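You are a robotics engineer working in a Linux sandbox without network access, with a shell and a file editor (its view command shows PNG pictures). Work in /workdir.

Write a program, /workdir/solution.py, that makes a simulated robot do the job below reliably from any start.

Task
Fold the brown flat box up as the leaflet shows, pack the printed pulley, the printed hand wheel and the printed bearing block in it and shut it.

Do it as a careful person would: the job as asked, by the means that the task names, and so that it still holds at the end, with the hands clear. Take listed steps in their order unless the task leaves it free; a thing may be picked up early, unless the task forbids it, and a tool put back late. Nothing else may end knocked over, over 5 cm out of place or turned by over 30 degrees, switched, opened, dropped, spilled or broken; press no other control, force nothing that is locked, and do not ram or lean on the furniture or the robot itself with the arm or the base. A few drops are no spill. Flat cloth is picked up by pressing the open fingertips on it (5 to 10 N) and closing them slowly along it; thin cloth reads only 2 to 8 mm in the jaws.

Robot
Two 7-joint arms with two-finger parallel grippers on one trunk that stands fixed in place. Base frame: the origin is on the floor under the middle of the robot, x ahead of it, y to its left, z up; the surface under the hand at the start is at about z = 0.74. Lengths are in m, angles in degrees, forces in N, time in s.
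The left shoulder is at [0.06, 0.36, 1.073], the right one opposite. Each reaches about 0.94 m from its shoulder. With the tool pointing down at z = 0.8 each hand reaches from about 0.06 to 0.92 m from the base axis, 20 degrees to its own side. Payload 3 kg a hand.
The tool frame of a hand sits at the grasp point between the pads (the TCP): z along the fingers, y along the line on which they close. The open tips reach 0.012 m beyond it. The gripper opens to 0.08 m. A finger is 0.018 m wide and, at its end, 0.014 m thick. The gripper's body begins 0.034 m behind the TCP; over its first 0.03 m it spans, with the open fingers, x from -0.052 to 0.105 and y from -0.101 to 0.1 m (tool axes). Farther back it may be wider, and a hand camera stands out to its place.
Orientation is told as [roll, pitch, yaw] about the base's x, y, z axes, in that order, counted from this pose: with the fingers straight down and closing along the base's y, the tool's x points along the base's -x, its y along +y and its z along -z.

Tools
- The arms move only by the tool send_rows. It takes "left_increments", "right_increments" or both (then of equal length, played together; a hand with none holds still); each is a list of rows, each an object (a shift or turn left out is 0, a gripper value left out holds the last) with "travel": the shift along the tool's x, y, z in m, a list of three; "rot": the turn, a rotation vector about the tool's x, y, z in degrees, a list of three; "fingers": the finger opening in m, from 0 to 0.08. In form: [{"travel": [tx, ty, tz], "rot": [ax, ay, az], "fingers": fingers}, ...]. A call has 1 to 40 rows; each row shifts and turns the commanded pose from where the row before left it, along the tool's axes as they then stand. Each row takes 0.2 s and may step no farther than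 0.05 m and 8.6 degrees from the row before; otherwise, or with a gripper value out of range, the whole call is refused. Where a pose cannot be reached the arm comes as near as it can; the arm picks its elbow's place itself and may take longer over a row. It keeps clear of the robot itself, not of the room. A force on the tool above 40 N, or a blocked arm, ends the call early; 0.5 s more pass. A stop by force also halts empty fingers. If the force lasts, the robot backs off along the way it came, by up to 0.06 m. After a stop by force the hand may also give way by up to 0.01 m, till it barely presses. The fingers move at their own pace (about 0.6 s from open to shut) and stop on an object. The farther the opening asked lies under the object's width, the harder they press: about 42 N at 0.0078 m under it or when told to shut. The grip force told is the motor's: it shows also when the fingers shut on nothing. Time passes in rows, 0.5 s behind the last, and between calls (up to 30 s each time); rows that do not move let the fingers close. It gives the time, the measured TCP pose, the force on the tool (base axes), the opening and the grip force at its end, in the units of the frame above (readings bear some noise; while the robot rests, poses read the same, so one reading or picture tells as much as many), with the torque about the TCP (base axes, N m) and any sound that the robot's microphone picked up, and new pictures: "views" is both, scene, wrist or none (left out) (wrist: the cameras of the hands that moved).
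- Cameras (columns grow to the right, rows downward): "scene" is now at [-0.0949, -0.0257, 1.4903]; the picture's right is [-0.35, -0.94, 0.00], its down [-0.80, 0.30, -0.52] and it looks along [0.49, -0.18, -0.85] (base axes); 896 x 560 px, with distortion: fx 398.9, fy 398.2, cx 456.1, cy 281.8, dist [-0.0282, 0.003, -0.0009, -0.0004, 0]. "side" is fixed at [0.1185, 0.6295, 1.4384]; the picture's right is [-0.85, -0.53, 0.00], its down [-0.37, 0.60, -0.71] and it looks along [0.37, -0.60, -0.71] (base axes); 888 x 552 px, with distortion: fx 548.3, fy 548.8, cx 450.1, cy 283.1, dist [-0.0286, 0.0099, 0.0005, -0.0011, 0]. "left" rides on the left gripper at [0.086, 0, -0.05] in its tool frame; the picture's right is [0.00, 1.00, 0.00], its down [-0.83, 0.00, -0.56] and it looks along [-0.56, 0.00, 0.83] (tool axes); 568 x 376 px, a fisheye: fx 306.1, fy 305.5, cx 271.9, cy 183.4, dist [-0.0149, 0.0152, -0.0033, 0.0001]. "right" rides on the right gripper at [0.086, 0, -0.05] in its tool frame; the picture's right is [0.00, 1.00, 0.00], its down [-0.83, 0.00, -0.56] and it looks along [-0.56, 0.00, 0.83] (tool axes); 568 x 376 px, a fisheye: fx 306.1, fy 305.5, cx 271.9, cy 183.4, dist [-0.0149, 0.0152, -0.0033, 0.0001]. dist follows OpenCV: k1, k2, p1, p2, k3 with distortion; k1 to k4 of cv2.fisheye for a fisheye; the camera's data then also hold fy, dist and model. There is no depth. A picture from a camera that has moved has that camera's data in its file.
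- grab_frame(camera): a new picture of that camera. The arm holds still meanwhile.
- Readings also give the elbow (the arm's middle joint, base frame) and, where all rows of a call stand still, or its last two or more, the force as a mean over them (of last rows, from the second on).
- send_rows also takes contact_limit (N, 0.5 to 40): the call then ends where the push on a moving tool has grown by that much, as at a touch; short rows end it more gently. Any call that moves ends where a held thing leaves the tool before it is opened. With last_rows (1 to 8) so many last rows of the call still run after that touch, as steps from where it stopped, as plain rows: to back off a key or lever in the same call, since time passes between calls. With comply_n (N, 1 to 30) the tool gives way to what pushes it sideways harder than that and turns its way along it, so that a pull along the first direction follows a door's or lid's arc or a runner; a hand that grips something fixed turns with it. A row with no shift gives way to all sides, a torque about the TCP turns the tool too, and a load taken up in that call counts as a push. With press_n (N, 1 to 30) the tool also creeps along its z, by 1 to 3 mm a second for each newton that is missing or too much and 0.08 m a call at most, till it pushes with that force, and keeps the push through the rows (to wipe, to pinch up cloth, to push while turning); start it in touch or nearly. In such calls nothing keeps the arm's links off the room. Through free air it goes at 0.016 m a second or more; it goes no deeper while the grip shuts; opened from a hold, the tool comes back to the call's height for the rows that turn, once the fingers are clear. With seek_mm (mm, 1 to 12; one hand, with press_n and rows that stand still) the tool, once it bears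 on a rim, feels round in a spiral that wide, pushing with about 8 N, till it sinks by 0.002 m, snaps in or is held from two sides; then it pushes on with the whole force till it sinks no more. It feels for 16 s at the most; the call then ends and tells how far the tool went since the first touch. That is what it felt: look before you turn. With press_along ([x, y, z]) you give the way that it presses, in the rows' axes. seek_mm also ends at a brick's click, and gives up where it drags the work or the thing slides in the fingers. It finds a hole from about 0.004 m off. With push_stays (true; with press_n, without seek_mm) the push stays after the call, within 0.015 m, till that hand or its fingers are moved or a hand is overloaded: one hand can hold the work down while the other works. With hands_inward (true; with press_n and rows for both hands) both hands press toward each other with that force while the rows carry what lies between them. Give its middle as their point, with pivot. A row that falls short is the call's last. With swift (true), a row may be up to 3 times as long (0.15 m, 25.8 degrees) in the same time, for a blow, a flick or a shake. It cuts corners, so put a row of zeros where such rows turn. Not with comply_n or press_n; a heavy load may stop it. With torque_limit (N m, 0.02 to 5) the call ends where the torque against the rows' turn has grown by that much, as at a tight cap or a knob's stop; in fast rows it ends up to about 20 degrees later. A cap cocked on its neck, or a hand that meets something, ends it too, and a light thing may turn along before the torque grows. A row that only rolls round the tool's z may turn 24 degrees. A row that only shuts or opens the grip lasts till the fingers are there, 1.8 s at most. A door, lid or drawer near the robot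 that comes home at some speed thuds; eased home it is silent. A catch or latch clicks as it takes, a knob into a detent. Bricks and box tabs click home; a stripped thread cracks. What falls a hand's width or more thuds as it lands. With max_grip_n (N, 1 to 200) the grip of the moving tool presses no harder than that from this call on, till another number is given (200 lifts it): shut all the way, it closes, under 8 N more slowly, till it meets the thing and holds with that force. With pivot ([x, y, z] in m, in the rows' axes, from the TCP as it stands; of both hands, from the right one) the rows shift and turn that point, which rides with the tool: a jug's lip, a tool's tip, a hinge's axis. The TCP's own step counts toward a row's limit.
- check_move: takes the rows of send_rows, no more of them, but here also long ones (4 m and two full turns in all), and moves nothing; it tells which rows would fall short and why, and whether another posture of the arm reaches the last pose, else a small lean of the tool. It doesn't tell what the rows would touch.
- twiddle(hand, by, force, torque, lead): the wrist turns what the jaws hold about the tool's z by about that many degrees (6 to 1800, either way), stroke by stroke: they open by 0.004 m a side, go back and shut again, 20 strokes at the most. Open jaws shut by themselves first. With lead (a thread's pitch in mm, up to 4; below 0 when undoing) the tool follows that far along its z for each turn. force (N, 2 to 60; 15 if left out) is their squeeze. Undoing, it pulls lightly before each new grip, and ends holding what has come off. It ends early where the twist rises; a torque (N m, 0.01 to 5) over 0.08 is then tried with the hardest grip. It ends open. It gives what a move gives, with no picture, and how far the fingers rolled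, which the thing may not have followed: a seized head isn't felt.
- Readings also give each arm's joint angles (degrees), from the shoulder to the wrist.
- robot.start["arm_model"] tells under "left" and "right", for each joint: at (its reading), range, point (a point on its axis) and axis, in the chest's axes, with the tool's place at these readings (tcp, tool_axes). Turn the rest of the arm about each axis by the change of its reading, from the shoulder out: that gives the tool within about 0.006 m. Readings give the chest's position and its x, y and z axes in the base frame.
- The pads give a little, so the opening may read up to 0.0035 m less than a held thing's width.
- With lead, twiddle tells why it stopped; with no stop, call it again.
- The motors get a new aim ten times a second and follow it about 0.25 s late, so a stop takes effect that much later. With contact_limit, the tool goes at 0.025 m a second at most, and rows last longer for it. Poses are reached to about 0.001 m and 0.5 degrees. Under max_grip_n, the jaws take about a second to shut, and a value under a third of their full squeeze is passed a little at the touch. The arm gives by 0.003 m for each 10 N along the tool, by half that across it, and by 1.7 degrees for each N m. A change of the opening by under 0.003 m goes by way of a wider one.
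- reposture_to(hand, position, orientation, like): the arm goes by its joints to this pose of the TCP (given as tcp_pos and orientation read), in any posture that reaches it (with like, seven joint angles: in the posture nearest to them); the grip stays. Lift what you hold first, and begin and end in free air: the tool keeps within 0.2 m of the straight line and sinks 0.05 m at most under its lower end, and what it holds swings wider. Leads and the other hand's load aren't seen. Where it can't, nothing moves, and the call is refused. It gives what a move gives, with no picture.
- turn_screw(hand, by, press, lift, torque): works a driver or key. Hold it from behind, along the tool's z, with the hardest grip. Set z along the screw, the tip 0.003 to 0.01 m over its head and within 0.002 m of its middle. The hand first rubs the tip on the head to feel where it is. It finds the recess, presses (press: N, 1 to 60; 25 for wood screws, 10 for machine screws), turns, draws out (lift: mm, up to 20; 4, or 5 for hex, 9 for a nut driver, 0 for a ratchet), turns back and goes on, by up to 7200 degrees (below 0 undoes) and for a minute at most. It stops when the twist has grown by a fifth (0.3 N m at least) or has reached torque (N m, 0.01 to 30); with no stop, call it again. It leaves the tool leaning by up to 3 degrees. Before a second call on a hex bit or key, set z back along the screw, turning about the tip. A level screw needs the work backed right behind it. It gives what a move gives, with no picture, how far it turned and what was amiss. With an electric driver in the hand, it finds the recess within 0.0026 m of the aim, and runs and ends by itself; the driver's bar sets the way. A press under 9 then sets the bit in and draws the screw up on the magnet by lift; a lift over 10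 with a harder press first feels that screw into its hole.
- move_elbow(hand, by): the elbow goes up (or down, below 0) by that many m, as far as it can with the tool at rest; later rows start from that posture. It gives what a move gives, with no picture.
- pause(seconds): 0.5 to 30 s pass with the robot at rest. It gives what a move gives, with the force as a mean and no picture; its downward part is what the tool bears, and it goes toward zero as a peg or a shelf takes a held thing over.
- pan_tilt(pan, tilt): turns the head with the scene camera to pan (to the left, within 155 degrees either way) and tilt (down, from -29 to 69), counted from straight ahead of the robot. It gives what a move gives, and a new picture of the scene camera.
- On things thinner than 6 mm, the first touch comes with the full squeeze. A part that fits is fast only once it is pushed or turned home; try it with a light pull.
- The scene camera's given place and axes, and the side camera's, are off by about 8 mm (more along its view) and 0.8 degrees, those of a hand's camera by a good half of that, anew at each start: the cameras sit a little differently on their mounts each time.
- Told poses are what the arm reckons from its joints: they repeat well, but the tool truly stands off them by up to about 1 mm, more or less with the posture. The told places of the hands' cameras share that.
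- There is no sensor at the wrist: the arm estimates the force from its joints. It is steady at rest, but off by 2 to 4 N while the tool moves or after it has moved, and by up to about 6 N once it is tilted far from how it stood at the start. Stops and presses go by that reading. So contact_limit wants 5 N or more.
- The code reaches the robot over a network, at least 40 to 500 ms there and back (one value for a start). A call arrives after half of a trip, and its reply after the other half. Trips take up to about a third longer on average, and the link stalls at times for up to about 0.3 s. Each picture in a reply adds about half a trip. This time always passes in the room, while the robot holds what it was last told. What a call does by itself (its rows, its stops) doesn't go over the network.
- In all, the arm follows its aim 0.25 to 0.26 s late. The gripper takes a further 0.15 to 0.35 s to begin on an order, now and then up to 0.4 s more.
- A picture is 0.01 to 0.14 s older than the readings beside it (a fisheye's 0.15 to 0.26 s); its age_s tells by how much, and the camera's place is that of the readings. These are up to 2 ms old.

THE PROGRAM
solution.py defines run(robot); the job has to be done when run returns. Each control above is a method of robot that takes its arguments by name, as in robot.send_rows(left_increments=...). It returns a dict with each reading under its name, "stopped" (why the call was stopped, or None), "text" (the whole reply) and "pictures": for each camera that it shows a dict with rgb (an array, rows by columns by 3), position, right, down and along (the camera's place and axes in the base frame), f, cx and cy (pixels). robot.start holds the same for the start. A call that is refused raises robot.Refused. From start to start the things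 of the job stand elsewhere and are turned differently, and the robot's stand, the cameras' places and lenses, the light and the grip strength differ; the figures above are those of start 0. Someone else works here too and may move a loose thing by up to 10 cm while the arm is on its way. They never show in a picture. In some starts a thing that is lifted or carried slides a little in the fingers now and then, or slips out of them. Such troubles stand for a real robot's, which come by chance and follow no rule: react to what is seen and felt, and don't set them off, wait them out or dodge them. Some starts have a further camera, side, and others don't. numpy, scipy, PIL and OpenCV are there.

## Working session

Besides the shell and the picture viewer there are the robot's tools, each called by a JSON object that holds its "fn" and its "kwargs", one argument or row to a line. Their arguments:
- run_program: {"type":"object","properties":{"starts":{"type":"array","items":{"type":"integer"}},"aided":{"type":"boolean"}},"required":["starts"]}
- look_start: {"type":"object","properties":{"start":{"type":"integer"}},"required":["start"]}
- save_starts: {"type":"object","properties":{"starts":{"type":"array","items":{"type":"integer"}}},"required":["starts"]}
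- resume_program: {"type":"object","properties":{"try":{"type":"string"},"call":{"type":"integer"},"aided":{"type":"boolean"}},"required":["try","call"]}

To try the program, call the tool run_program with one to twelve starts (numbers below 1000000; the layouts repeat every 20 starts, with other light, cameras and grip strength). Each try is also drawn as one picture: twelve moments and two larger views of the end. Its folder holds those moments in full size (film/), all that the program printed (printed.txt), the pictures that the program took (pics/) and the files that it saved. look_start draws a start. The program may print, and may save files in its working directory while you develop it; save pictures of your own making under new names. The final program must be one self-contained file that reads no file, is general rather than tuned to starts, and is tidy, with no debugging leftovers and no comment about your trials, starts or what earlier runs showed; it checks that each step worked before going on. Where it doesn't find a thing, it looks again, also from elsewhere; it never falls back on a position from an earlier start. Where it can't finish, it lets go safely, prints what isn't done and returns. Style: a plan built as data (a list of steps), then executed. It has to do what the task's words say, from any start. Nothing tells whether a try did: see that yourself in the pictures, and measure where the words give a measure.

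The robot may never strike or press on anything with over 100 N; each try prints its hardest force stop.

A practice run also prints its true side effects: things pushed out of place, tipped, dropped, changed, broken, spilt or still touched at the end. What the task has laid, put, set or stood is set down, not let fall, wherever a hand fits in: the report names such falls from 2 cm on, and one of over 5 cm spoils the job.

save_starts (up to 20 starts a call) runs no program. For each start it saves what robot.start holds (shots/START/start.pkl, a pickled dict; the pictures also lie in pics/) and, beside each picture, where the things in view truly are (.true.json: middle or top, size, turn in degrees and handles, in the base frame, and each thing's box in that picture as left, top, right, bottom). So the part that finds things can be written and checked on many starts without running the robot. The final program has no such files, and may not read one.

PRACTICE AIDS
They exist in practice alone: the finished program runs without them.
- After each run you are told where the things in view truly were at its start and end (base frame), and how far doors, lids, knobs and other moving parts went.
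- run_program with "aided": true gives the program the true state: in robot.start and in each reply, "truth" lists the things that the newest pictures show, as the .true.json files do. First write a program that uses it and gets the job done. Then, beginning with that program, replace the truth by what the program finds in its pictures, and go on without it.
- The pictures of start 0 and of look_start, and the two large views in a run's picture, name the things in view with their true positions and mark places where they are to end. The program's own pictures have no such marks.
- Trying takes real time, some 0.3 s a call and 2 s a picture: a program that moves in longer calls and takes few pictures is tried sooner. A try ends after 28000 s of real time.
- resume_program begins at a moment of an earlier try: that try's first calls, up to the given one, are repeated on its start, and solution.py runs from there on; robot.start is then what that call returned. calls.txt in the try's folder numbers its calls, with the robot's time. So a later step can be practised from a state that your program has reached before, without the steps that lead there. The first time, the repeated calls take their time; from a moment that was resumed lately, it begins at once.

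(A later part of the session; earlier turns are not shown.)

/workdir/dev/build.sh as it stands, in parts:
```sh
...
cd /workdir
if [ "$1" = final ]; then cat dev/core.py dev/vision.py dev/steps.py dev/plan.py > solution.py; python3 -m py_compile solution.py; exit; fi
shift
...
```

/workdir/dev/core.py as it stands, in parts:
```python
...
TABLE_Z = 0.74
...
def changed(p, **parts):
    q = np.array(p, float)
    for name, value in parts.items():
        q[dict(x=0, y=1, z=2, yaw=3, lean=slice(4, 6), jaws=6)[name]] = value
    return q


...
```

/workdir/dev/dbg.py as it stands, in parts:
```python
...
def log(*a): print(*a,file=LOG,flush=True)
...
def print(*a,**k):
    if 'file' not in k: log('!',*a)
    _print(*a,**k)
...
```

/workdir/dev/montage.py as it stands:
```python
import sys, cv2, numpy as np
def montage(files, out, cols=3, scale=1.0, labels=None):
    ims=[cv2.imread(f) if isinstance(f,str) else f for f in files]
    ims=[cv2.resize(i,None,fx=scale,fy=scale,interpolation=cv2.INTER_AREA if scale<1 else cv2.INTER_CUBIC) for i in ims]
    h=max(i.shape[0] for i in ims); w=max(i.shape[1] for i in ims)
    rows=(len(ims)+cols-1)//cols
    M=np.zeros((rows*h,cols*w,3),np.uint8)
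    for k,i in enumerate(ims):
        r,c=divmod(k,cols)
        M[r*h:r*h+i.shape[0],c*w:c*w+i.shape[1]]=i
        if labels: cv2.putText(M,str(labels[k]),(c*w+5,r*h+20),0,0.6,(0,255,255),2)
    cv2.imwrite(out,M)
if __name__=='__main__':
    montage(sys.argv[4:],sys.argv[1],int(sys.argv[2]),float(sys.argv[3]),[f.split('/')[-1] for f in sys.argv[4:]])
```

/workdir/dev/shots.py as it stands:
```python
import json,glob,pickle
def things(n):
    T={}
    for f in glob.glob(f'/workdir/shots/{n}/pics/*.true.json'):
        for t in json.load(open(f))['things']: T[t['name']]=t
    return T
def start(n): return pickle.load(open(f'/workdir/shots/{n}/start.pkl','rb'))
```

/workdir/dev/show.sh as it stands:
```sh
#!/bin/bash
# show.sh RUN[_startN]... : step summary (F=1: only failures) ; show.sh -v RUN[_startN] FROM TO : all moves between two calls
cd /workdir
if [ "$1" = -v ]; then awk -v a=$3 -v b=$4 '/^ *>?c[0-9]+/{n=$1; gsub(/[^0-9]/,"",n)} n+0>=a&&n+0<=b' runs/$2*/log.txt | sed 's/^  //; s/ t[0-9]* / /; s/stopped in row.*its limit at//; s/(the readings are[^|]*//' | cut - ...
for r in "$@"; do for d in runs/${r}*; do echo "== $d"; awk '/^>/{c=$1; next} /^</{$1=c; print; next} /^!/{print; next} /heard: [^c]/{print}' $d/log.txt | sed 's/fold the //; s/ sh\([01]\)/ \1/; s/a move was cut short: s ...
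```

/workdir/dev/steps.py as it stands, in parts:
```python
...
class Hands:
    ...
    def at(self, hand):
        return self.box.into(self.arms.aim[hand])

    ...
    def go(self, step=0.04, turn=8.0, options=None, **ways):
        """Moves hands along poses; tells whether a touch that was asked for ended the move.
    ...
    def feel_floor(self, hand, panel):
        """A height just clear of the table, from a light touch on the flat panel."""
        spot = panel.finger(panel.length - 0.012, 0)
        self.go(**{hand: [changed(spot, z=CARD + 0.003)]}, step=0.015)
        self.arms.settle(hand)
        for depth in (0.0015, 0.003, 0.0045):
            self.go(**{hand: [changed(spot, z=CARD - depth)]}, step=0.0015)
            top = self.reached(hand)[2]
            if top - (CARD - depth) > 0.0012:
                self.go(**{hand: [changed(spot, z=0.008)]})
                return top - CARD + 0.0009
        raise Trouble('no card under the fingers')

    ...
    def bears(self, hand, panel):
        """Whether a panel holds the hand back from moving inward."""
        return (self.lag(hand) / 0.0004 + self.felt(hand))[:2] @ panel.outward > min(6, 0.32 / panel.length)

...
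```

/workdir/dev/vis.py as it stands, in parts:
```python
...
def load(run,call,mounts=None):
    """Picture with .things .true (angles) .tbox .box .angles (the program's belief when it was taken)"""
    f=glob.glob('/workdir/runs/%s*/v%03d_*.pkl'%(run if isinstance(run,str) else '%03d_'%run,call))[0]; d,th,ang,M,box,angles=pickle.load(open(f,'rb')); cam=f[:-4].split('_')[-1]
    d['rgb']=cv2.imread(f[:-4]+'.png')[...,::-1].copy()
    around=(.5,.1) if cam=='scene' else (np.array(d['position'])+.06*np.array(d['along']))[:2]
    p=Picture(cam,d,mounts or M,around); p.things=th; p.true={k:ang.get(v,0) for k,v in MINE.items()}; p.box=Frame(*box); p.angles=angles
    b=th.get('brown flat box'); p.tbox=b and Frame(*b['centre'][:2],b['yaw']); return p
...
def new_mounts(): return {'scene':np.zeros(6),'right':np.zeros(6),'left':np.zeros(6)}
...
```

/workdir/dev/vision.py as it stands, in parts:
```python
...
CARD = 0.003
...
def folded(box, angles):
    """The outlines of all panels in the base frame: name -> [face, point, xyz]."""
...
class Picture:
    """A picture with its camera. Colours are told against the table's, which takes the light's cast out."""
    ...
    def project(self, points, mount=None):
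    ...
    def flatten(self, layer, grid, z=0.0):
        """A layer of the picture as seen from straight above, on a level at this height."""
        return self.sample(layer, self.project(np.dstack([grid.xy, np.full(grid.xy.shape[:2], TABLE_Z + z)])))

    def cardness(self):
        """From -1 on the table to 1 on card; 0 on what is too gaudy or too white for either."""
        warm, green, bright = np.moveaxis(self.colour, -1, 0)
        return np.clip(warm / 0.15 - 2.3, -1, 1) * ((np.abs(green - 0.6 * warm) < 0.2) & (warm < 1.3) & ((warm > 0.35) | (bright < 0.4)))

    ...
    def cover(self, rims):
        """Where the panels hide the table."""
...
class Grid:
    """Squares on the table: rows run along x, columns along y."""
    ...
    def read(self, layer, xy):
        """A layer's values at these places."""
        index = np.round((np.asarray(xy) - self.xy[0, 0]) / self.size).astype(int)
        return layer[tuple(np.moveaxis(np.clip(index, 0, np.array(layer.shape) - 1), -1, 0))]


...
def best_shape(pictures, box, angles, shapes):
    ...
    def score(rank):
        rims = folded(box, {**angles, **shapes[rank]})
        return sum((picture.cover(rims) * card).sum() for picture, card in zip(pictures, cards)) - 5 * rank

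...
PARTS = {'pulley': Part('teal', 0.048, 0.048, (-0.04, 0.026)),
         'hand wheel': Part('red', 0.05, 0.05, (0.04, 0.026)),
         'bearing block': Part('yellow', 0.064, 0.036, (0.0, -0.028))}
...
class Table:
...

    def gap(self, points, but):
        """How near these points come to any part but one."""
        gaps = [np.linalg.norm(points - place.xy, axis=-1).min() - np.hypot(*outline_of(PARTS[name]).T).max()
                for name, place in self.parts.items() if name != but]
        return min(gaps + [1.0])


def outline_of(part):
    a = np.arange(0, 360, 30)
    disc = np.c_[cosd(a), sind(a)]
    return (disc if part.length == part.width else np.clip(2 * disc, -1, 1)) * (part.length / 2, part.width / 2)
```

View /tmp/a.png

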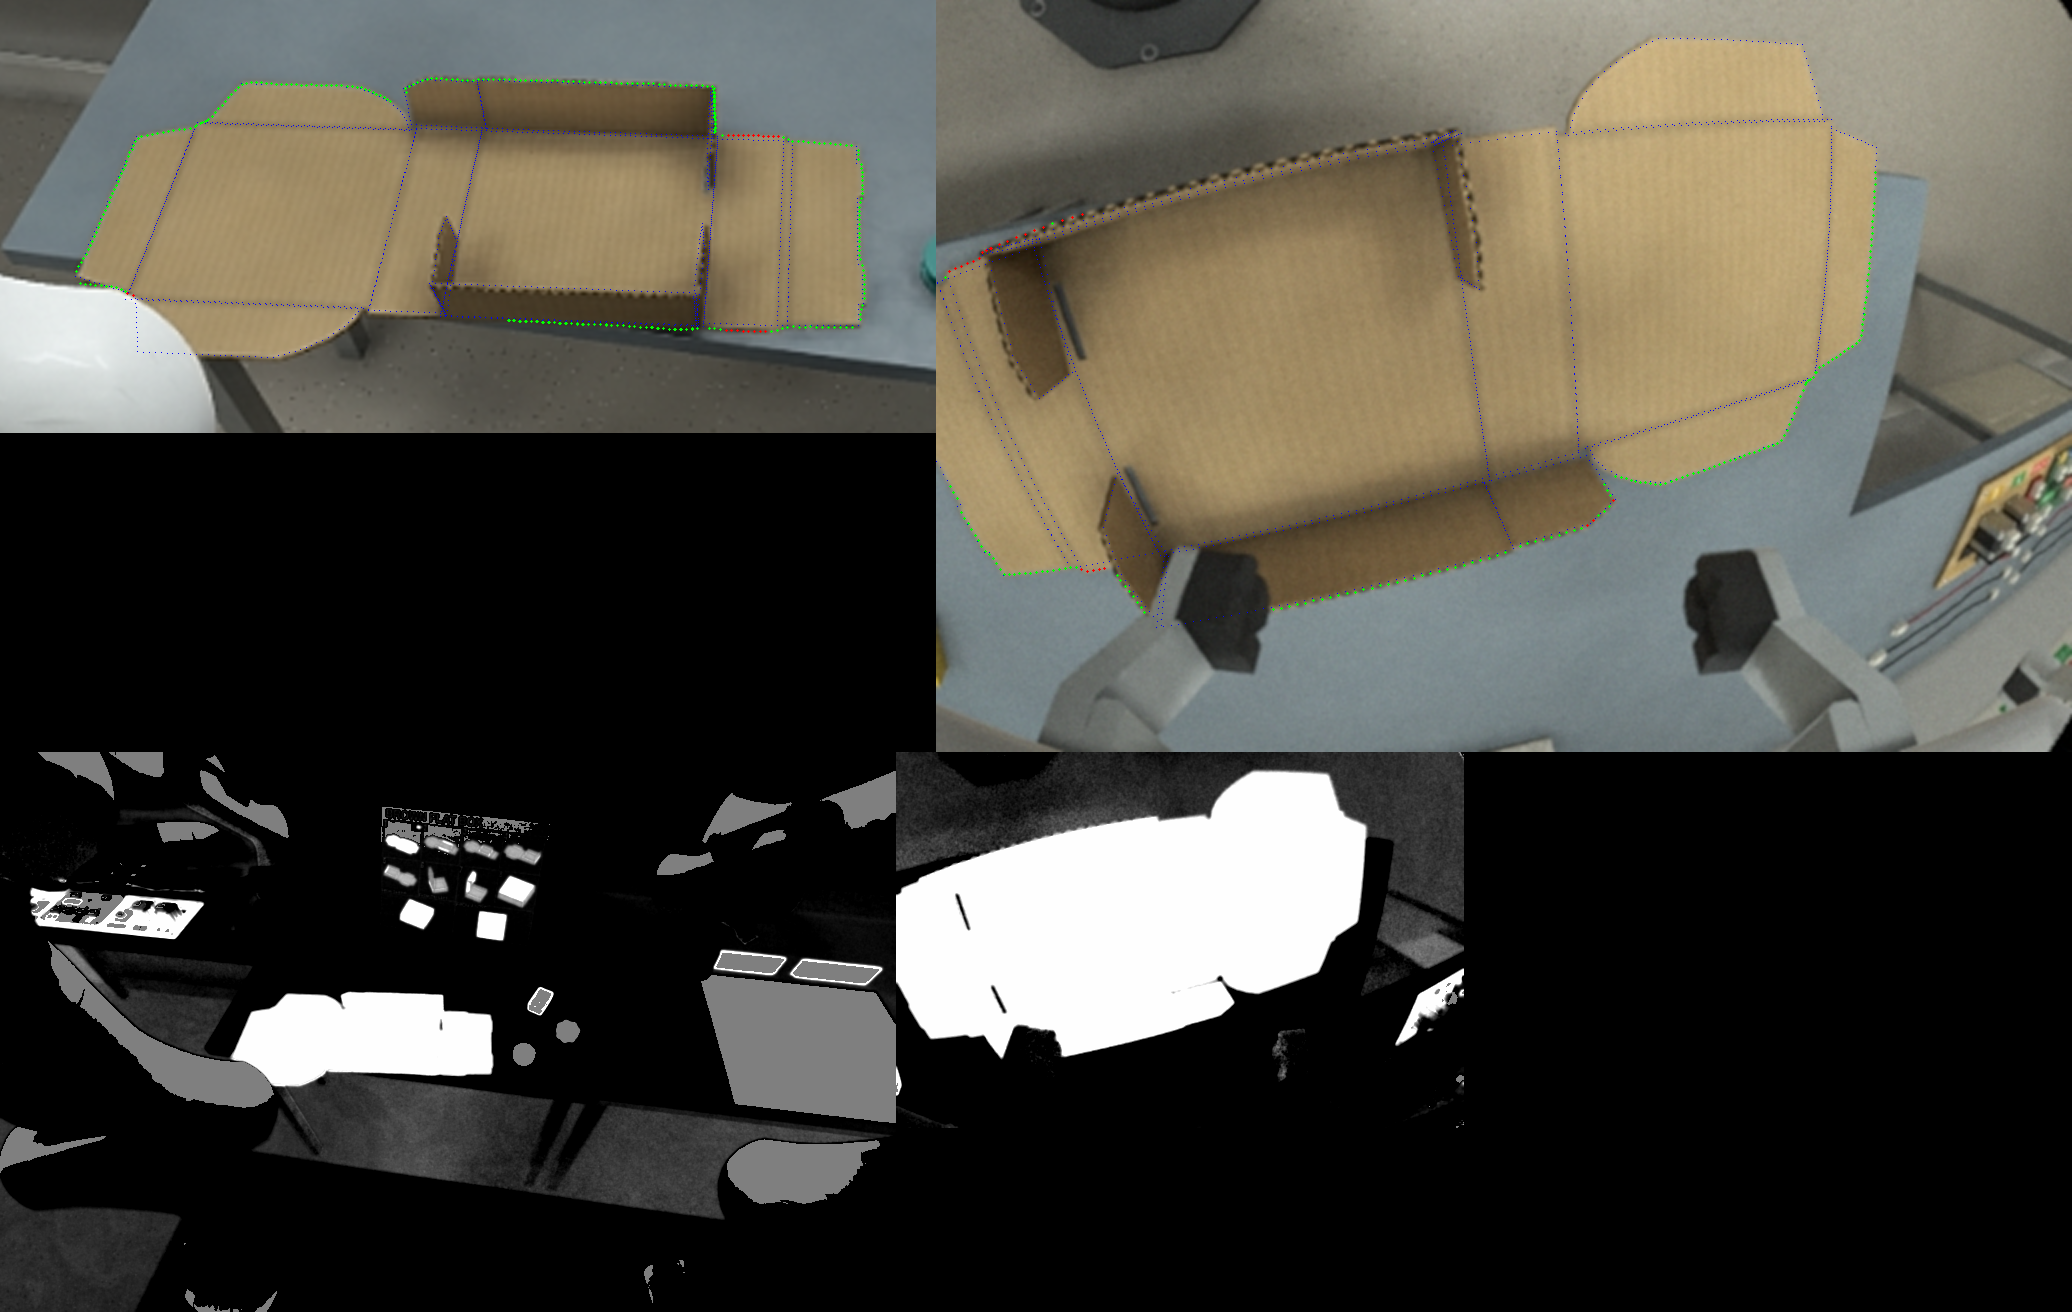

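```bash
cd /workdir && W=170 dev/show.sh -v 055_start48 83 101; W=170 dev/show.sh -v 055_start48 143 160
```

```text
>c83 fold the near side up J1 [-23 3]
c84 fold_side L[24.1 44.9 30.4] e[-0.9 -0.1 0.4] F[-2 1 1] R[-158.2 -50.7 99.0] e[-0.7 -0.7 -1.0] F[0 -2 1]  | box=[0 2 0] y-0 t0
c86 pin L[24.5 45.1 11.3] e[-0.5 0.1 0.3] F[-1 -0 0]  | 
c87 pin L[24.7 45.0 5.9] e[4.5 -1.2 8.6] F[1 -4 22]  | 
c88 pin L[24.7 45.0 5.9] e[5.5 -0.1 10.0] F[1 -2 25]  | 
c89 start_panel R[-157.6 -18.3 39.1] e[-0.1 -0.3 -0.9] F[3 0 2]  | 
c90 feel_floor R[-147.4 -20.0 4.8] e[-7.9 -2.0 -1.2] F[-11 -3 3]  | Ls=4 box=[2 2 0] y-0 t0
c91 feel_floor R[-140.3 -19.2 0.6] e[-0.8 -1.2 -0.9] F[-15 -8 2]  | Ls=0 box=[9 3 0] y1 t0
c92 feel_floor R[-140.2 -19.2 0.6] e[-0.7 -1.2 0.6] F[-16 -9 4]  | 
c93 feel_floor R[-140.2 -19.2 0.6] e[-0.7 -1.2 2.1] F[-17 -11 9]  | 
c94 feel_floor R[-138.1 -19.0 6.4] e[1.4 -1.0 -1.6] F[-12 -8 -1]  | Ls=7
c95 feel_rim R[-149.3 -17.2 0.8] e[7.2 0.8 0.8] F[4 1 2]  | Ls=9
c96 feel_rim R[-152.9 -17.5 0.6] e[3.6 0.5 2.1] F[12 -1 7]  | 
c97 feel_rim R[-153.3 -17.5 0.6] e[-1.8 0.5 2.1] F[1 -2 8]  | 
c98 lift_panel R[-139.6 -16.9 27.4] e[0.9 0.1 -1.7] F[3 2 -2]  | 
c99 lift_panel R[-158.5 -18.2 27.6] e[1.0 -0.2 -1.1] F[4 1 -0]  | 
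c100 feel_rim R[-155.7 -18.0 2.5] e[0.0 0.0 0.0] F[5 2 -1] w14.0 STOP  40 N | box=[10 4 0] y1 t0
c101 feel_rim L[26.3 46.0 5.7] e[7.2 0.9 9.8] F[6 2 28]  | 
>c143 fold the near side up J1 [-52 1]
c144 fold_side L[23.9 44.2 29.0] e[-1.1 -0.8 -1.0] F[-1 -1 2] R[-158.6 -49.0 103.2] e[-1.1 1.0 3.2] F[3 -1 -1]  | box=[1 1 1] y-1 t0
c146 pin L[25.9 45.6 11.8] e[0.9 0.6 0.8] F[-1 -0 1]  | 
c147 pin L[26.0 45.8 5.7] e[5.7 -0.5 8.3] F[3 -4 20]  | box=[1 1 0] y-1 t0
c148 pin L[25.9 45.8 5.6] e[6.7 0.6 10.6] F[4 -2 25]  | 
c149 start_panel R[-158.7 -16.3 43.3] e[-1.2 1.7 3.3] F[3 -1 -1]  | 
c150 feel_floor R[-140.5 -17.0 10.1] e[-1.0 1.0 4.1] F[4 -0 0]  | Ls=7
c151 feel_floor R[-139.4 -17.8 3.7] e[0.1 0.2 2.2] F[-0 1 5]  | Ls=-0
c152 feel_floor R[-139.7 -18.4 8.0] e[-0.2 -0.4 0.0] F[3 1 -2]  | Ls=5
c153 feel_rim R[-156.0 -17.5 2.9] e[0.5 0.5 -0.2] F[3 -2 -1]  | Ls=8
c154 feel_rim R[-156.0 -18.1 1.9] e[0.5 -0.1 0.3] F[3 -1 -0]  | 
c155 feel_rim R[-151.6 -18.8 2.2] e[-0.1 -0.8 0.6] F[3 -1 -2]  | 
c156 feel_rim R[-150.0 -18.8 1.7] e[-0.5 -0.8 0.1] F[1 -1 -2]  | 
c157 feel_rim R[-149.5 -18.6 2.1] e[-2.0 -0.6 0.5] F[-1 -1 -2]  | 
c158 lift_panel R[-137.8 -17.8 30.1] e[-1.3 -0.8 -2.2] F[-3 0 -4]  | Ls=41
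c159 lift_panel R[-159.3 -18.3 28.1] e[0.2 -0.3 -0.6] F[4 -1 -1]  | Ls=15
c160 feel_rim R[-156.3 -18.3 2.7] e[0.2 -0.3 -0.4] F[4 -2 -1]  | 
```

```bash
cd /workdir && cat /tmp/l2.py | head -30; cat > /tmp/col.py <<'P'
exec(open('dev/vis.py').read())
for d in sorted(glob.glob('runs/05[45]_*')):
    run=d[5:]; out=run
    for cam in('scene','right'):
        cs=sorted(int(f.split('/v')[-1][:3]) for f in glob.glob(d+'/v*_%s.pkl'%cam)); I=[];O=[]
        L=open(d+'/log.txt').read(); steps=[int(m.group(1)) for m in re.finditer(r'^>c(\d+) t\d+ .*ear in J1',L,re.M)]
        for c in ([x for x in cs if x in steps] if cam=='scene' else [x for x in cs if steps and steps[0]<x<steps[-1]+25])[:3]:
            p=load(run,c); m=p.cover(folded(p.tbox,p.true)).astype(np.uint8); w=p.colour[...,0]
            I.append(w[(cv2.erode(m,np.ones((5,5)))>0)&(w>.3)]); O.append(w[(cv2.dilate(m,np.ones((41,41)))>0)&(cv2.dilate(m,np.ones((9,9)))==0)&(p.cardness()!=0)])
        if I: out+=' | %s in %s out %s'%(cam,np.percentile(np.concatenate(I),[1,10,50,95]).round(2),np.percentile(np.concatenate(O),[50,80,95,99]).round(2))
    print(out)
P
python3 /tmp/col.py
```

```text
exec(open('/workdir/dev/vis.py').read())
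import re
rolled=[{'front': f, 'top': t, 'inner': i} for t, i in ((90, 90), (50, 0), (25, 0), (50, 40)) for f in range(90, -1, -10)]
def shapes_for(name):
    m=re.search(r'fold the (.*) (up|in)$',name)
    if m: return [{m.group(1): a} for a in sorted(range(0,111,10),key=lambda a:abs(a-80))]
    if 'raise the front' in name: return [{'front': f, 'top': t} for t in (0, 25, 50) for f in range(60, -1, -10)]
    if 'roll' in name: return rolled
    if 'shut' in name: return [{'back': 90, 'lid': a, 'flap': 90} for a in (90, 85, 80, 70, 60, 45, 30, 15)]+[{'back': b, 'lid': a} for b in range(80, -1, -10) for a in (60, 45, 30, 15, 0)]
    return [{}]
rng=np.random.default_rng(0); E=[]
for run in sys.argv[1:]:
    d=glob.glob('/workdir/runs/%s*'%run)[0]; L=open(d+'/log.txt').read()
    steps=[(int(m.group(1)),m.group(2)) for m in re.finditer(r'^>c(\d+) t\d+ (.*) J1',L,re.M)]+[(9999,'')]
    sc=sorted(int(f.split('/v')[-1][:3]) for f in glob.glob(d+'/v*_scene.pkl'))
    for (c,name),(c2,_) in zip(steps[1:],steps[2:]):
        k=[x for x in sc if c<x<=c2]
        if not k: continue
        p=load(run,k[-1]); t=p.tbox
        if not t: continue
        a=rng.uniform(0,360); near=Frame(*(t.xy+rng.uniform(0,.11)*np.array([cosd(a),sind(a)])),t.yaw+rng.uniform(-20,20)); t0=time.time()
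        box,shape=search_box(p,near,.13,25,p.angles,shapes_for(name)); e0=t.local(box.xy)
        box,_,share=fit_box([p],box,{**p.angles,**shape},{n:12 for n in shape},searches=(0.02,0.012,0.006))
        e=t.local(box.xy)*1000; E.append((*e,box.yaw-t.yaw,share,time.time()-t0))
        bad=max([abs(v-p.true[n]) for n,v in shape.items()]+[0])
        if np.abs(e).max()>5 or abs(box.yaw-t.yaw)>1.5 or share<.6 or bad>25: print(run,k[-1],name[:24],(e0*1000).round(),e.round(),round(box.yaw-t.yaw,1),round(share,2),{n:(v,round(p.true[n])) for n,v in shape.items()})
E=np.array(E); print(len(E),'median',np.median(np.abs(E),0).round(2),'max',np.abs(E).max(0).round(2))
054_start22 | right in [0.51 0.55 0.58 0.72] out [0.01 0.04 0.23 0.24]
054_start40 | right in [0.5  0.55 0.57 0.7 ] out [0.01 0.02 0.23 0.25]
054_start43 | right in [0.51 0.54 0.56 0.74] out [0.01 0.03 0.24 0.24]
054_start45 | right in [0.49 0.54 0.56 0.75] out [0.01 0.21 0.23 0.26]
054_start47 | right in [0.51 0.55 0.57 0.73] out [0.01 0.02 0.21 0.24]
054_start48 | right in [0.52 0.55 0.57 0.71] out [0.01 0.09 0.23 0.24]
054_start49 | right in [0.52 0.55 0.58 0.7 ] out [0.01 0.19 0.22 0.24]
054_start57 | right in [0.51 0.56 0.58 0.7 ] out [0.01 0.02 0.09 0.2 ]
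055_start43 | scene in [0.47 0.53 0.55 0.73] out [-0.    0.01  0.15  0.5 ] | right in [0.51 0.54 0.56 0.74] out [0.   0.02 0.11 0.2 ]
055_start47 | scene in [0.48 0.55 0.57 0.7 ] out [0.01 0.08 0.22 0.66] | right in [0.51 0.56 0.58 0.71] out [0.01 0.02 0.11 0.25]
055_start48 | scene in [0.5  0.54 0.56 0.69] out [0.   0.02 0.19 0.52] | right in [0.51 0.55 0.58 0.7 ] out [0.01 0.02 0.1  0.2 ]
055_start49 | scene in [0.51 0.55 0.57 0.68] out [0.01 0.01 0.14 0.3 ] | right in [0.52 0.56 0.58 0.68] out [0.01 0.02 0.06 0.18]
055_start61 | scene in [0.49 0.53 0.55 0.72] out [0.02 0.24 0.27 0.28] | right in [0.5  0.55 0.57 0.73] out [0.02 0.22 0.24 0.25]
055_start64 | scene in [0.49 0.54 0.56 0.71] out [0.01 0.03 0.24 0.26] | right in [0.52 0.55 0.58 0.72] out [0.01 0.03 0.23 0.24]
055_start66 | scene in [0.49 0.53 0.55 0.67] out [0.01 0.02 0.18 0.2 ] | right in [0.5  0.54 0.57 0.69] out [0.01 0.02 0.11 0.19]
055_start70 | scene in [0.46 0.53 0.55 0.69] out [0.   0.01 0.15 0.3 ] | right in [0.51 0.54 0.57 0.7 ] out [0.01 0.02 0.09 0.23]
055_start75 | scene in [0.51 0.56 0.57 0.71] out [0.01 0.25 0.28 0.29] | right in [0.53 0.56 0.58 0.7 ] out [0.02 0.24 0.26 0.28]
055_start78 | scene in [0.49 0.55 0.57 0.69] out [-0.    0.01  0.02  0.1 ] | right in [0.51 0.55 0.58 0.69] out [0.01 0.02 0.05 0.15]
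```

```bash
cd /workdir && cat > /tmp/bg.py <<'P'
exec(open('dev/vis.py').read())
ims=[]
for s in range(20):
    st=pickle.load(open('shots/%d/start.pkl'%s,'rb')); d=st['pictures']['scene']
    p=Picture('scene',d,new_mounts(),(.5,.1))
    g=Grid((0.1,-.5),(.9,.7),.004)
    rgb=cv2.remap(d['rgb'],*np.moveaxis(p.project(np.dstack([g.xy,np.full(g.xy.shape[:2],TABLE_Z)])).astype(np.float32),-1,0),cv2.INTER_LINEAR)[::-1,::-1,::-1].copy()
    w=np.nan_to_num(p.flatten(p.colour[...,0],g)); fl=w[:20,125:200]
    cv2.putText(rgb,'%d w%.2f'%(s,np.percentile(fl,75)),(5,20),0,.6,(0,0,255),2); ims.append(rgb)
cv2.imwrite('/tmp/a.png',np.vstack([np.hstack(ims[i:i+5]) for i in range(0,20,5)]))
P
python3 /tmp/bg.py
```

```text
(no output)
```

View /tmp/a.png

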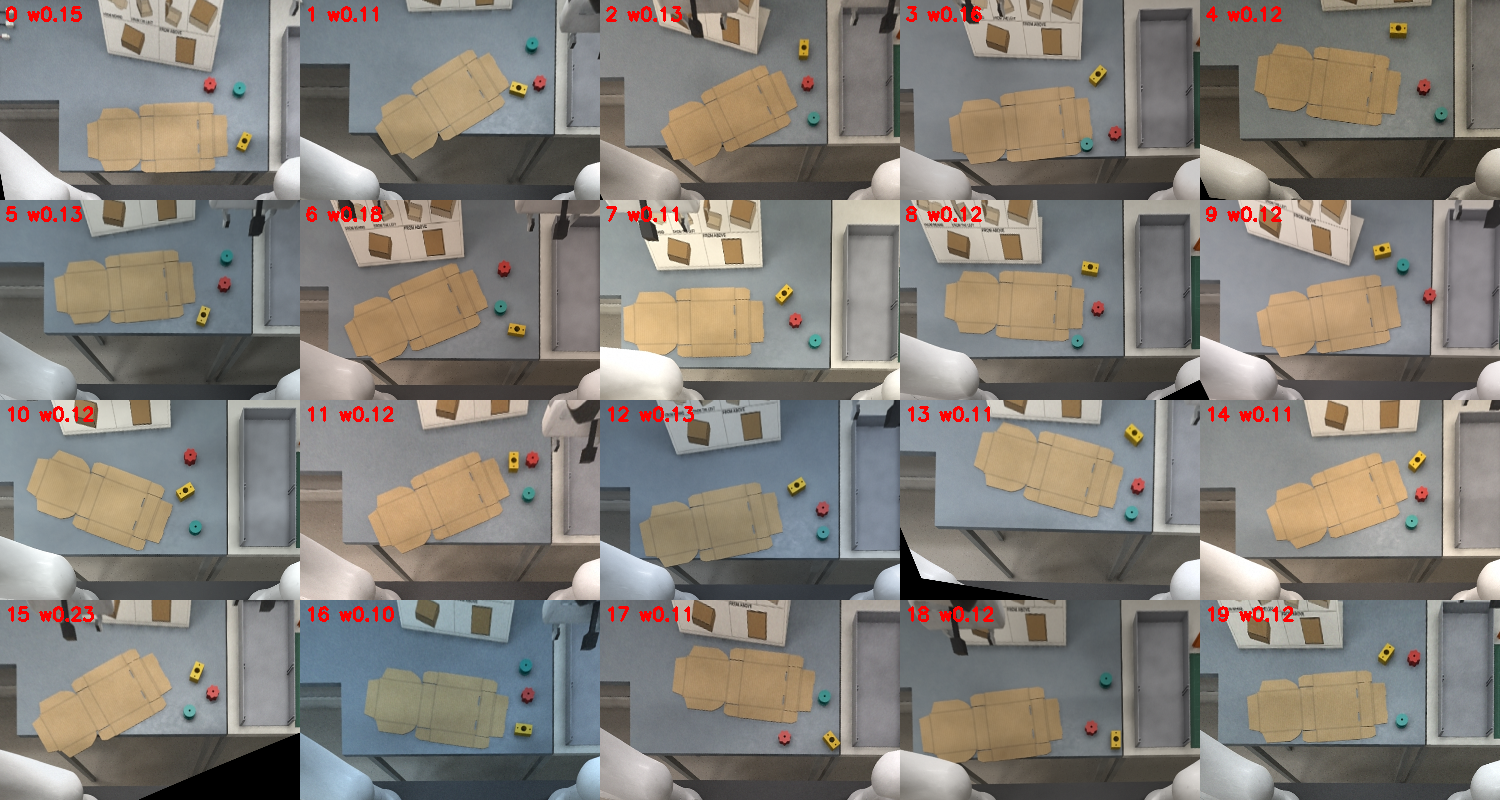

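```bash
cd /workdir && grep -B12 -A22 "not in the jaws" runs/055_start66/log.txt | cut -c1-230 | sed 's/ t[0-9]* / /'; grep -B4 -A5 STOP runs/055_start64/log.txt | grep -v "pack R" | cut -c1-140 | tail -14
```

```text
  c306 pack R[-42.8 25.8 13.0] e[0.0 0.0 0.0] F[0 -1 3] w57.8  | 
  c307 pack R[-43.8 25.8 89.7] e[-1.0 0.0 -0.3] F[-0 -3 -1] w57.8  | 
  c308 rest L[102.5 329.5 219.9] e[0.1 0.2 -0.1] F[0 -1 -1] R[79.3 -470.2 221.3] e[-0.9 0.2 1.3] F[0 -2 0]  | 
  c311 view R[3.0 -22.3 179.8] e[-0.7 0.3 -0.2] F[-2 -1 3] w79.6  | 
< ok pack the pulley sh0.97 (0.457 0.168 2) err[-1 -1] -0.6 Lbe=80/88 part [-43 27] true [-43 25 13]
>c313 pack the hand wheel J1 [-27 25]
  c314 pack R[157.7 -289.7 62.5] e[-0.4 -0.3 0.5] F[1 -2 4] w79.6  | part=[155 -290 10] t0
  c317 pack R[156.5 -289.3 32.8] e[0.4 0.0 0.8] F[0 -1 1] w79.6  | 
  c318 pack R[155.7 -289.2 10.5] e[-0.4 0.1 0.5] F[-1 -2 2] w79.6  | 
  c319 pack R[155.8 -289.2 10.3] e[-0.3 0.1 0.3] F[1 -0 2] w48.6/25  | part=[155 -289 10] t0
  c320 pack R[155.8 -289.7 25.2] e[-0.3 -0.4 0.2] F[-1 -2 0] w48.6/24  | part=[155 -289 25] t0
  c321 pack R[37.4 25.7 77.5] e[-0.6 -0.3 -0.5] F[-1 -2 2] w38.8  | part=[38 21 13] t0
! pack the hand wheel: the hand wheel is not in the jaws
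  c322 let_go R[37.1 26.1 75.7] e[0.0 0.0 0.0] F[-1 -2 2] STOP stopped in row 1 (right hand): the held thing left the tool; the commanded pose is now the measured one | 
  c323 let_go R[37.2 26.0 76.0] e[0.1 -0.1 0.3] F[1 -1 3] w45.2  | 
  c324 let_go L[101.8 329.8 229.9] e[-0.1 0.5 -0.2] F[1 0 -0] R[37.1 26.9 200.7] e[0.0 0.8 0.7] F[-1 -4 0] w45.2  | 
  c325 rest L[101.5 329.5 219.8] e[-0.3 0.1 -0.2] F[2 0 -2] R[80.1 -470.6 219.9] e[-0.1 -0.3 -0.1] F[0 0 2]  | 
  c328 view R[3.5 -22.7 181.3] e[-0.1 -0.1 1.3] F[-3 -2 0] w79.9  | 
< ok pack the hand wheel sh0.98 (0.457 0.168 2) err[-1 -1] -0.6 Lbe=80/88 part [43 24] true [38 21 13]
>c330 pack the bearing block J1 [-26 31]
  c331 pack R[-90.5 -332.0 62.6] e[-0.4 -0.3 0.6] F[-2 -2 4] w63.9  | part=[-89 -333 10] t0
  c334 pack R[-89.4 -333.0 33.2] e[-0.0 -0.7 1.2] F[1 -2 1] w63.9  | 
  c335 pack R[-89.7 -332.7 11.1] e[-0.3 -0.4 1.1] F[-0 -2 2] w63.9  | 
  c336 pack R[-89.6 -332.7 10.6] e[-0.2 -0.4 0.6] F[-1 -3 -0] w35.4/25  | 
  c337 pack R[-89.1 -332.8 25.9] e[0.3 -0.5 0.9] F[-1 -2 -1] w35.4/25  | part=[-89 -333 25] t0
  c338 pack R[-1.9 -31.7 78.5] e[0.1 -1.7 0.5] F[-0 -3 1] w35.4/26  | part=[-2 -31 78] t0
  c339 pack R[-2.5 -30.3 36.6] e[-0.5 -0.3 0.6] F[-1 -2 5] w35.4/25  | part=[-2 -30 36] t0
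  c340 pack R[-2.2 -30.4 14.1] e[-0.2 -0.4 1.6] F[-1 -2 2] w35.4/25  | part=[-2 -31 13] t0
  c341 pack R[-2.2 -30.5 14.1] e[-0.2 -0.5 1.6] F[0 0 3] w47.3  | 
  c342 pack R[-1.9 -30.9 91.7] e[0.1 -0.9 1.7] F[-1 -0 0] w47.3  | 
  c343 rest L[102.4 329.4 220.2] e[0.5 0.1 0.2] F[1 1 0] R[79.6 -470.2 220.6] e[-0.6 0.2 0.6] F[1 -1 3]  | 
  c347 view R[1.8 -23.3 182.0] e[-1.8 -0.7 2.0] F[-1 -3 3] w79.9  | 
< ok pack the bearing block sh0.97 (0.457 0.168 2) err[-1 -1] -0.6 Lbe=80/88 part [-1 -30] true [-2 -31 13]
>c349 make room for the wings J1 [-26 39]
  c350 slide R[-89.3 -30.5 85.7] e[-2.0 -0.5 2.2] F[0 -1 2] w35.4  | 
  c260 t476 curl_front R[-0.2 -93.1 67.8] e[-0.2 -0.2 2.3] F[-3 -1 5] w35.8  | Lfe=96 Rfe=96 in=12 top=32
  c261 t477 curl_front R[-0.1 -87.3 56.1] e[-0.1 0.3 2.9] F[-2 2 4] w46.3  | Lfe=99 Rfe=99 in=11 top=43
  c262 t478 curl_front R[-0.3 -87.7 57.0] e[-0.3 0.3 3.1] F[-0 0 7] w25.0  | Lfe=94 Rfe=94 in=8 top=44
  c263 t480 curl_front R[0.1 -87.0 46.5] e[0.1 0.8 3.9] F[-2 3 8] w24.2  | Ls=88 Rfe=94 Rs=88 fw=86 in=10 top=85
  c264 t481 curl_front R[0.1 -87.3 52.1] e[0.0 0.0 0.0] F[-2 2 2] w23.5 STOP stopped in row 2 (right hand): the held thing left the tool; th
  c265 t482 curl_front L[-34.8 48.2 4.5] e[3.4 -0.3 9.4] F[-3 -0 31]  | 
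  c266 t483 curl_front R[0.1 -87.8 49.7] e[0.1 0.0 1.1] F[-3 2 6] w23.8  | Lfe=91 Ls=87 Rfe=91 Rs=87 in=6 top=79
  c267 t484 curl_front R[0.1 -86.9 44.0] e[0.1 0.4 2.7] F[-3 0 10] w24.0  | Lfe=92 Ls=90 Rfe=92 Rs=90 in=10 top=95
  c268 t487 double_front L[-1.2 201.0 28.2] e[-1.2 1.0 -1.8] F[0 -0 0]  | in=12
  c269 t488 pin L[0.5 199.5 8.3] e[0.5 -0.5 -0.2] F[-1 1 1]  | 
--
  c310 t560 rest L[141.5 369.1 219.7] e[0.5 0.7 -0.3] F[-0 -0 0] R[49.9 -425.3 220.8] e[-1.0 1.2 0.8] F[0 1 -0]  | 
  c313 t566 view R[14.8 -10.6 180.0] e[-0.1 1.0 -0.0] F[-0 1 -2] w79.7  | box=[1 -1 0] y-1 t0
< ok pack the pulley sh0.92 (0.451 0.118 7) err[1 -1] -0.6 Lfe=84/90 Rfe=84/90 Lbe=82/88 top=84/90 part [-41 28] true [-41 27 13]
```

```bash
cd /workdir && grep -H STOP runs/05[45]*/log.txt | grep -v "as was asked\|055_start4[378]" | sed 's/runs.//; s/.log.txt://; s/stopped in row//; s/the force on the tool passed its limit//;s/(the read.*|//' | cut -c1-190; cat dev/t_all.py; sed -n 1,200p dev/dry.py | cut -c1-220
```

```text
054_start22  c237 t458 curl_front R[1.6 -90.4 58.3] e[0.0 0.0 0.0] F[-1 -0 3] w25.5 STOP  2 (right hand):  at 46 N  Rfe=88 fw=81 top=70
054_start40  c248 t491 curl_front R[2.4 -88.9 59.8] e[0.0 0.0 0.0] F[3 1 3] w25.5 STOP  2 (right hand):  at 42 N  Rfe=88 box=[0 -0 0] y0 t0 fw=83 in=7 top=65
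054_start43  c236 t466 curl_front R[0.9 -92.6 59.4] e[0.0 0.0 0.0] F[-2 1 4] w24.1 STOP  2 (right hand):  at 40 N  box=[-0 0 0] y-0 t0
054_start43  c238 t469 curl_front R[1.5 -91.9 58.9] e[0.0 0.0 0.0] F[-3 1 5] w24.0 STOP  4 (right hand):  at 48 N  box=[1 2 0] y-0 t0 fw=70 in=4 top=82
054_start48  c247 t567 curl_front R[0.8 -90.7 59.2] e[0.0 0.0 0.0] F[5 -1 2] w24.2 STOP  2 (right hand):  at 42 N  box=[2 1 0] y-1 t0 fw=75 top=75
054_start48  c249 t570 curl_front R[1.1 -90.4 59.0] e[0.0 0.0 0.0] F[4 -1 4] w23.8 STOP  4 (right hand):  at 44 N  box=[3 2 0] y-1 t0 in=5
054_start49  c236 t445 curl_front R[1.7 -94.9 57.9] e[0.0 0.0 0.0] F[0 -0 3] w24.1 STOP  2 (right hand):  at 48 N  box=[3 1 0] y-0 t0 fw=68 in=4
054_start49  c238 t448 curl_front R[2.6 -95.0 57.7] e[0.0 0.0 0.0] F[1 -1 6] w24.1 STOP  4 (right hand):  at 49 N  fw=66 top=86
054_start57  c257 t543 double_front R[-0.5 -89.3 16.5] e[0.0 0.0 0.0] F[2 4 -0] w9.1/21 STOP  3 (left hand):  at 40 N  box=[1 -1 1] y-1 t0 bw=-1 fw=90 in=108 lid=1 top=72
055_start49  c265 t477 double_front R[1.5 -78.4 20.1] e[0.0 0.0 0.0] F[1 1 -1] w30.8 STOP  4 (right hand): the held thing left the tool; the commanded pose is now the measured one | Lfe=91 R
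055_start49  c267 t480 double_front R[0.7 -80.8 17.1] e[0.0 0.0 0.0] F[2 3 1] w31.8 STOP  2 (right hand): the held thing left the tool; the commanded pose is now the measured one | box=[1 -1
055_start61  c260 t548 double_front L[-39.8 49.6 105.9] e[0.0 0.0 0.0] F[-0 0 1] STOP  5 (right hand): the held thing left the tool; the commanded pose is now the measured one | Lfe=89 Rfe=8
055_start64  c110 t188 sweep_panel L[65.4 67.2 27.2] e[0.0 0.0 0.0] F[0 -0 6] STOP  4 (right hand):  at 40 N  Rbe=-2 Rfe=-2 Rs=135 box=[-5 -1 0] y6 t0
055_start64  c264 t481 curl_front R[0.1 -87.3 52.1] e[0.0 0.0 0.0] F[-2 2 2] w23.5 STOP  2 (right hand): the held thing left the tool; the commanded pose is now the measured one | Lfe=92 Ls=
055_start66  c259 t528 curl_front R[2.0 -89.0 47.4] e[0.0 0.0 0.0] F[-0 -2 6] w23.8 STOP  3 (right hand): the held thing left the tool; the commanded pose is now the measured one | Ls=88 Rs=
055_start66  c263 t532 curl_front R[1.0 -88.3 49.1] e[0.0 0.0 0.0] F[-2 -2 7] w23.5 STOP  1 (right hand): the held thing left the tool; the commanded pose is now the measured one | Lfe=90 Ls
055_start66  c322 t645 let_go R[37.1 26.1 75.7] e[0.0 0.0 0.0] F[-1 -2 2] STOP  1 (right hand): the held thing left the tool; the commanded pose is now the measured one | 
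055_start70  c257 t494 double_front L[1.3 202.9 67.7] e[0.0 0.0 0.0] F[3 -1 -1] STOP  11 (right hand): the held thing left the tool; the commanded pose is now the measured one | Lfe=91 Rfe=9
exec(open('/workdir/dev/dry.py').read())
from shots import *
if len(sys.argv)>2:
    from fake import nominal,ARM
    for h,sw in zip(HANDS,eval(sys.argv[2])):
        if isinstance(sw,tuple): k=POSTURE[h][0]+POSTURE[h][2]; POSTURE[h][0]=sw[0]; POSTURE[h][2]=k-sw[0]
        else:
            q=np.array(POSTURE[h],float)
            if sw: q[0]-=AWAY[h]*80*np.sign(sw); q[2]+=AWAY[h]*80*np.sign(sw); q[1]=abs(sw)
            R=axes_of(REST[h]); POSTURE[h]=ARM[h].ik(q,REST[h][:3]-.012*R[:,2],R,200)[0].round().tolist()
        print(h,POSTURE[h],ARM[h].fk(POSTURE[h])[2][3].round(3))
def short(f):
    o=''
    if f.minc[0]<.012: o+=' c%.0f'%(f.minc[0]*1000)
    if f.minf<.02: o+=' f%.0f'%(f.minf*1000)
    if f.short>.0015: o+=' s%.0f'%(f.short*1000)
    if f.lim<3: o+=' j%.0f'%f.lim
    if f.leaf<.015: o+=' L%.0f'%(f.leaf*1000)
    f.reset(); return o
for n in eval(sys.argv[1]):
    T=things(n); s=start(n); b=T['brown flat box']; f=Fake(n); j=DryJob(f); M={'scene':np.zeros(6)}
    p=Picture('scene',s['pictures']['scene'],M,(.5,.1))
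    bx=fit_box([p],search_box(p,Frame(.55,.1,0),.5,180,{},[{}])[0],{}, {},True,(.03,.02,.012,.006,.003))[0]
    j.table=Table(p,bx,{}); j.box=Frame(*b['centre'][:2],b['yaw']); out=[]
    if 'box leaflet' not in T: pass
    def do(name,fn,at=None):
        for h in HANDS: j.arms.reposture(h,REST[h],POSTURE[h]); j.arms.aim[h]=REST[h].copy()
        fn(); j.rest(*HANDS); o=short(f)
        if at is not None: j.view(j.box.point((0,at))); j.rest('right'); v=short(f); o+=(' view:'+v if v else '')
        if o: out.append(name+':'+o)
    for h in HANDS: j.arms.reposture(h,REST[h],POSTURE[h]); j.arms.aim[h]=REST[h].copy()
    f.reset()
    def survey():
        j.rest(*HANDS); [j.view(j.box.point((0,.04)),y) for y in (180,90,0)]
    do('survey',survey); do('near',lambda:j.fold_side('near'),0); j.angles['near side']=81
    do('slide',lambda:j.slide('side'),0); P=[j.box.xy.round(2)]
    do('far',lambda:j.fold_side('far')); j.angles['far side']=81
    j.box=Frame(*(j.box.xy-(.01,0)),5); do('slideE',lambda:j.slide('ears'),0); P.append(j.box.xy.round(2))
    for e in ALONG:
        for w in ACROSS: do(w+e,lambda:j.fold_ear(w,e),.12*ALONG[e])
    W=j.arms.width; j.arms.width=lambda h:.009
    do('raise',j.raise_front,-.12); j.angles.update(front=42,top=0); do('roll',j.roll_front); j.angles['near side']=89
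    for k,part in PARTS.items():
        j.arms.width=lambda h:part.width; pl=j.table.parts[k]; find_part_=find_part; find_part=lambda *a:pl
        do(k,lambda:j.pack(k)); find_part=find_part_; j.table.parts[k]=Frame(*j.box.point(part.place),0)
    j.arms.width=W
    do('slide2',lambda:j.slide('wings')); P.append(j.box.xy.round(2)); j.table.parts={}
    do('fwing',j.fold_far_wing,.22); do('nwing',j.fold_near_wing,.22)
    do('slide3',lambda:j.slide('lid')); P.append(j.box.xy.round(2))
    do('flap',j.fold_flap,.34); j.angles['flap']=64; do('shut',j.shut)
    print(n,*P,' | '.join(out),flush=True)
"""dry-run helpers: exec this file. job(x,y,yaw,start) -> (fake, job) with touch and vision stubbed"""
import sys,os; sys.path.insert(0,'/workdir/dev'); os.chdir('/tmp')
from fake import Fake
exec(''.join(open('/workdir/dev/'+f).read() for f in('core.py','vision.py','steps.py','plan.py')))
class DryJob(Job):
    def pin(s,hand,spot,drag=(0,0),newtons=26,level=CARD,hover=0): s.go(**{hand:[changed(spot,z=level+.5*corner_drop(spot))]})
    def feel_floor(s,hand,panel): s.go(**{hand:[panel.finger(panel.length-.012,.003)]}); return .0005
    def feel_rim(s,hand,panel,floor): s.go(**{hand:[panel.finger(panel.length+.005,.01),panel.finger(panel.length,floor)]}); return panel.length
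    def bears(s,*a): return True
    def picture(s,camera): return None
    def expect_unmoved(s): pass
    def grip_card(s,hand,grip,t=0): s.go(**{hand:[grip]})
    def go(s,step=.04,turn=8.,options=None,**w):
        r=Job.go(s,max(step,.015),max(turn,5),options,**w)
        if TRACE: f=s.robot; mc=f.minc; print('%-16s'%(sys._getframe(1).f_code.co_name+':%d'%sys._getframe(1).f_lineno),f.summary(),mc[1:3],*[h[0]+str(s.arms.joints(h).round().astype(int)) for h in w])
        return r
TRACE=False
def job(x,y,yaw=0,n=2,leaflet=False):
    f=Fake(n)
    if not leaflet: f.things.pop('box leaflet',None)
    j=DryJob(f); j.box=Frame(x,y,yaw); j.angles={'flap':64,'top':0}
    for h in HANDS: j.arms.reposture(h,REST[h],POSTURE[h]); j.arms.aim[h]=REST[h].copy(); f.f[h]=0
    f.reset(); return f,j
def test(x,y,cmds,yaw=0,n=2,leaflet=False):
    o=[]
    for c in cmds:
        f,j=job(x,y,yaw,n,leaflet); j.angles={'near side':81,'far side':81}
        if 'shut' in c: j.angles['flap']=64
        if 'side' in c: j.angles={}
        if 'front()' in c: w=j.arms.width; j.arms.width=lambda h:.009 if abs(j.at(h)[2]-.012)<1e-4 else w(h)
        exec(c,globals(),{'j':j}); j.rest(*HANDS); o.append(f.summary())
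    return '|'.join(o)
```

```bash
cd /workdir && for f in core vision steps plan; do cp dev/$f.py dev/${f}_v5.py; done
python3 - <<'P'
import re
def sub(f,a,b,n=1):
    s=open(f).read(); assert s.count(a)>=1,(f,a); assert n!=1 or s.count(a)==1,(f,a,s.count(a)); open(f,'w').write(s.replace(a,b))
V='dev/vision.py'; S='dev/steps.py'
sub(V,"return np.clip(warm / 0.15 - 2.3, -1, 1) * ((np.abs(green - 0.6 * warm) < 0.2) & (warm < 1.3) & ((warm > 0.35) | (bright < 0.4)))",
      "plain = (np.abs(green - 0.6 * warm) < 0.2) & (warm < 1.3) & ((warm > 0.35) | (bright < 0.4))\n        return np.clip((warm - 0.36) / 0.1, -1, 1) * plain")
sub(V,"zip(pictures, cards)) - 5 * rank","zip(pictures, cards)) - 8 * rank")
sub(V,'''    def gap(self, points, but):
        """How near these points come to any part but one."""
        gaps = [np.linalg.norm(points - place.xy, axis=-1).min() - np.hypot(*outline_of(PARTS[name]).T).max()
                for name, place in self.parts.items() if name != but]
        return min(gaps + [1.0])
''','''    def gap(self, points, name):
        """How near these points come to a part; below 0 they reach into it."""
        part, local = PARTS[name], self.parts[name].local(points)
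        if part.length == part.width:
            return np.linalg.norm(local, axis=-1).min() - part.width / 2
        return (np.abs(local) - (part.length / 2, part.width / 2)).max(axis=-1).min()

    def room(self, points, but):
        """How near these points come to any part but one."""
        return min([self.gap(points, name) for name in self.parts if name != but] + [1.0])
''')
sub(S,"        self.go(**{hand: [changed(spot, z=CARD + 0.003)]}, step=0.015)\n","        self.go(**{hand: [changed(spot, z=self.at(hand)[2]), changed(spot, z=CARD + 0.003)]}, step=0.015)\n")
sub(S,"@ panel.outward > min(6, 0.32 / panel.length)","@ panel.outward > 3")
P
python3 /tmp/l3.py 055_start75 055_start43 055_start47 055_start48 055_start61 055_start64 2>&1 | tail -30
```

```text
055_start43 452 fold the near wing in [-0. -1.] -0.6 0.96 0.96 {'near wing': (80, 92)}
055_start43 530 raise the back wall and  [ 1. -0.] -0.2 0.82 0.82 {'back': (54, 87), 'lid': (53, 80)}
055_start47 56 fold the near side up [1. 0.] 0.7 0.81 0.81 {'near side': (62, 85)}
055_start48 572 fold the near wing in [ 2. -2.] 0.3 0.96 0.96 {'near wing': (81, 93)}
055_start61 118 fold the far side up [ 1. -0.] -0.4 0.64 0.64 {'far side': (1, 82)}
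055_start61 444 fold the near wing in [ 2. -1.] 0.6 0.97 0.97 {'near wing': (80, 94)}
055_start64 441 fold the near wing in [-0.  1.] 0.1 0.98 0.98 {'near wing': (81, 92)}
107 median [0.82 0.73 0.31 0.9  0.27] max [2.23 2.56 1.04 0.99 1.12]
```

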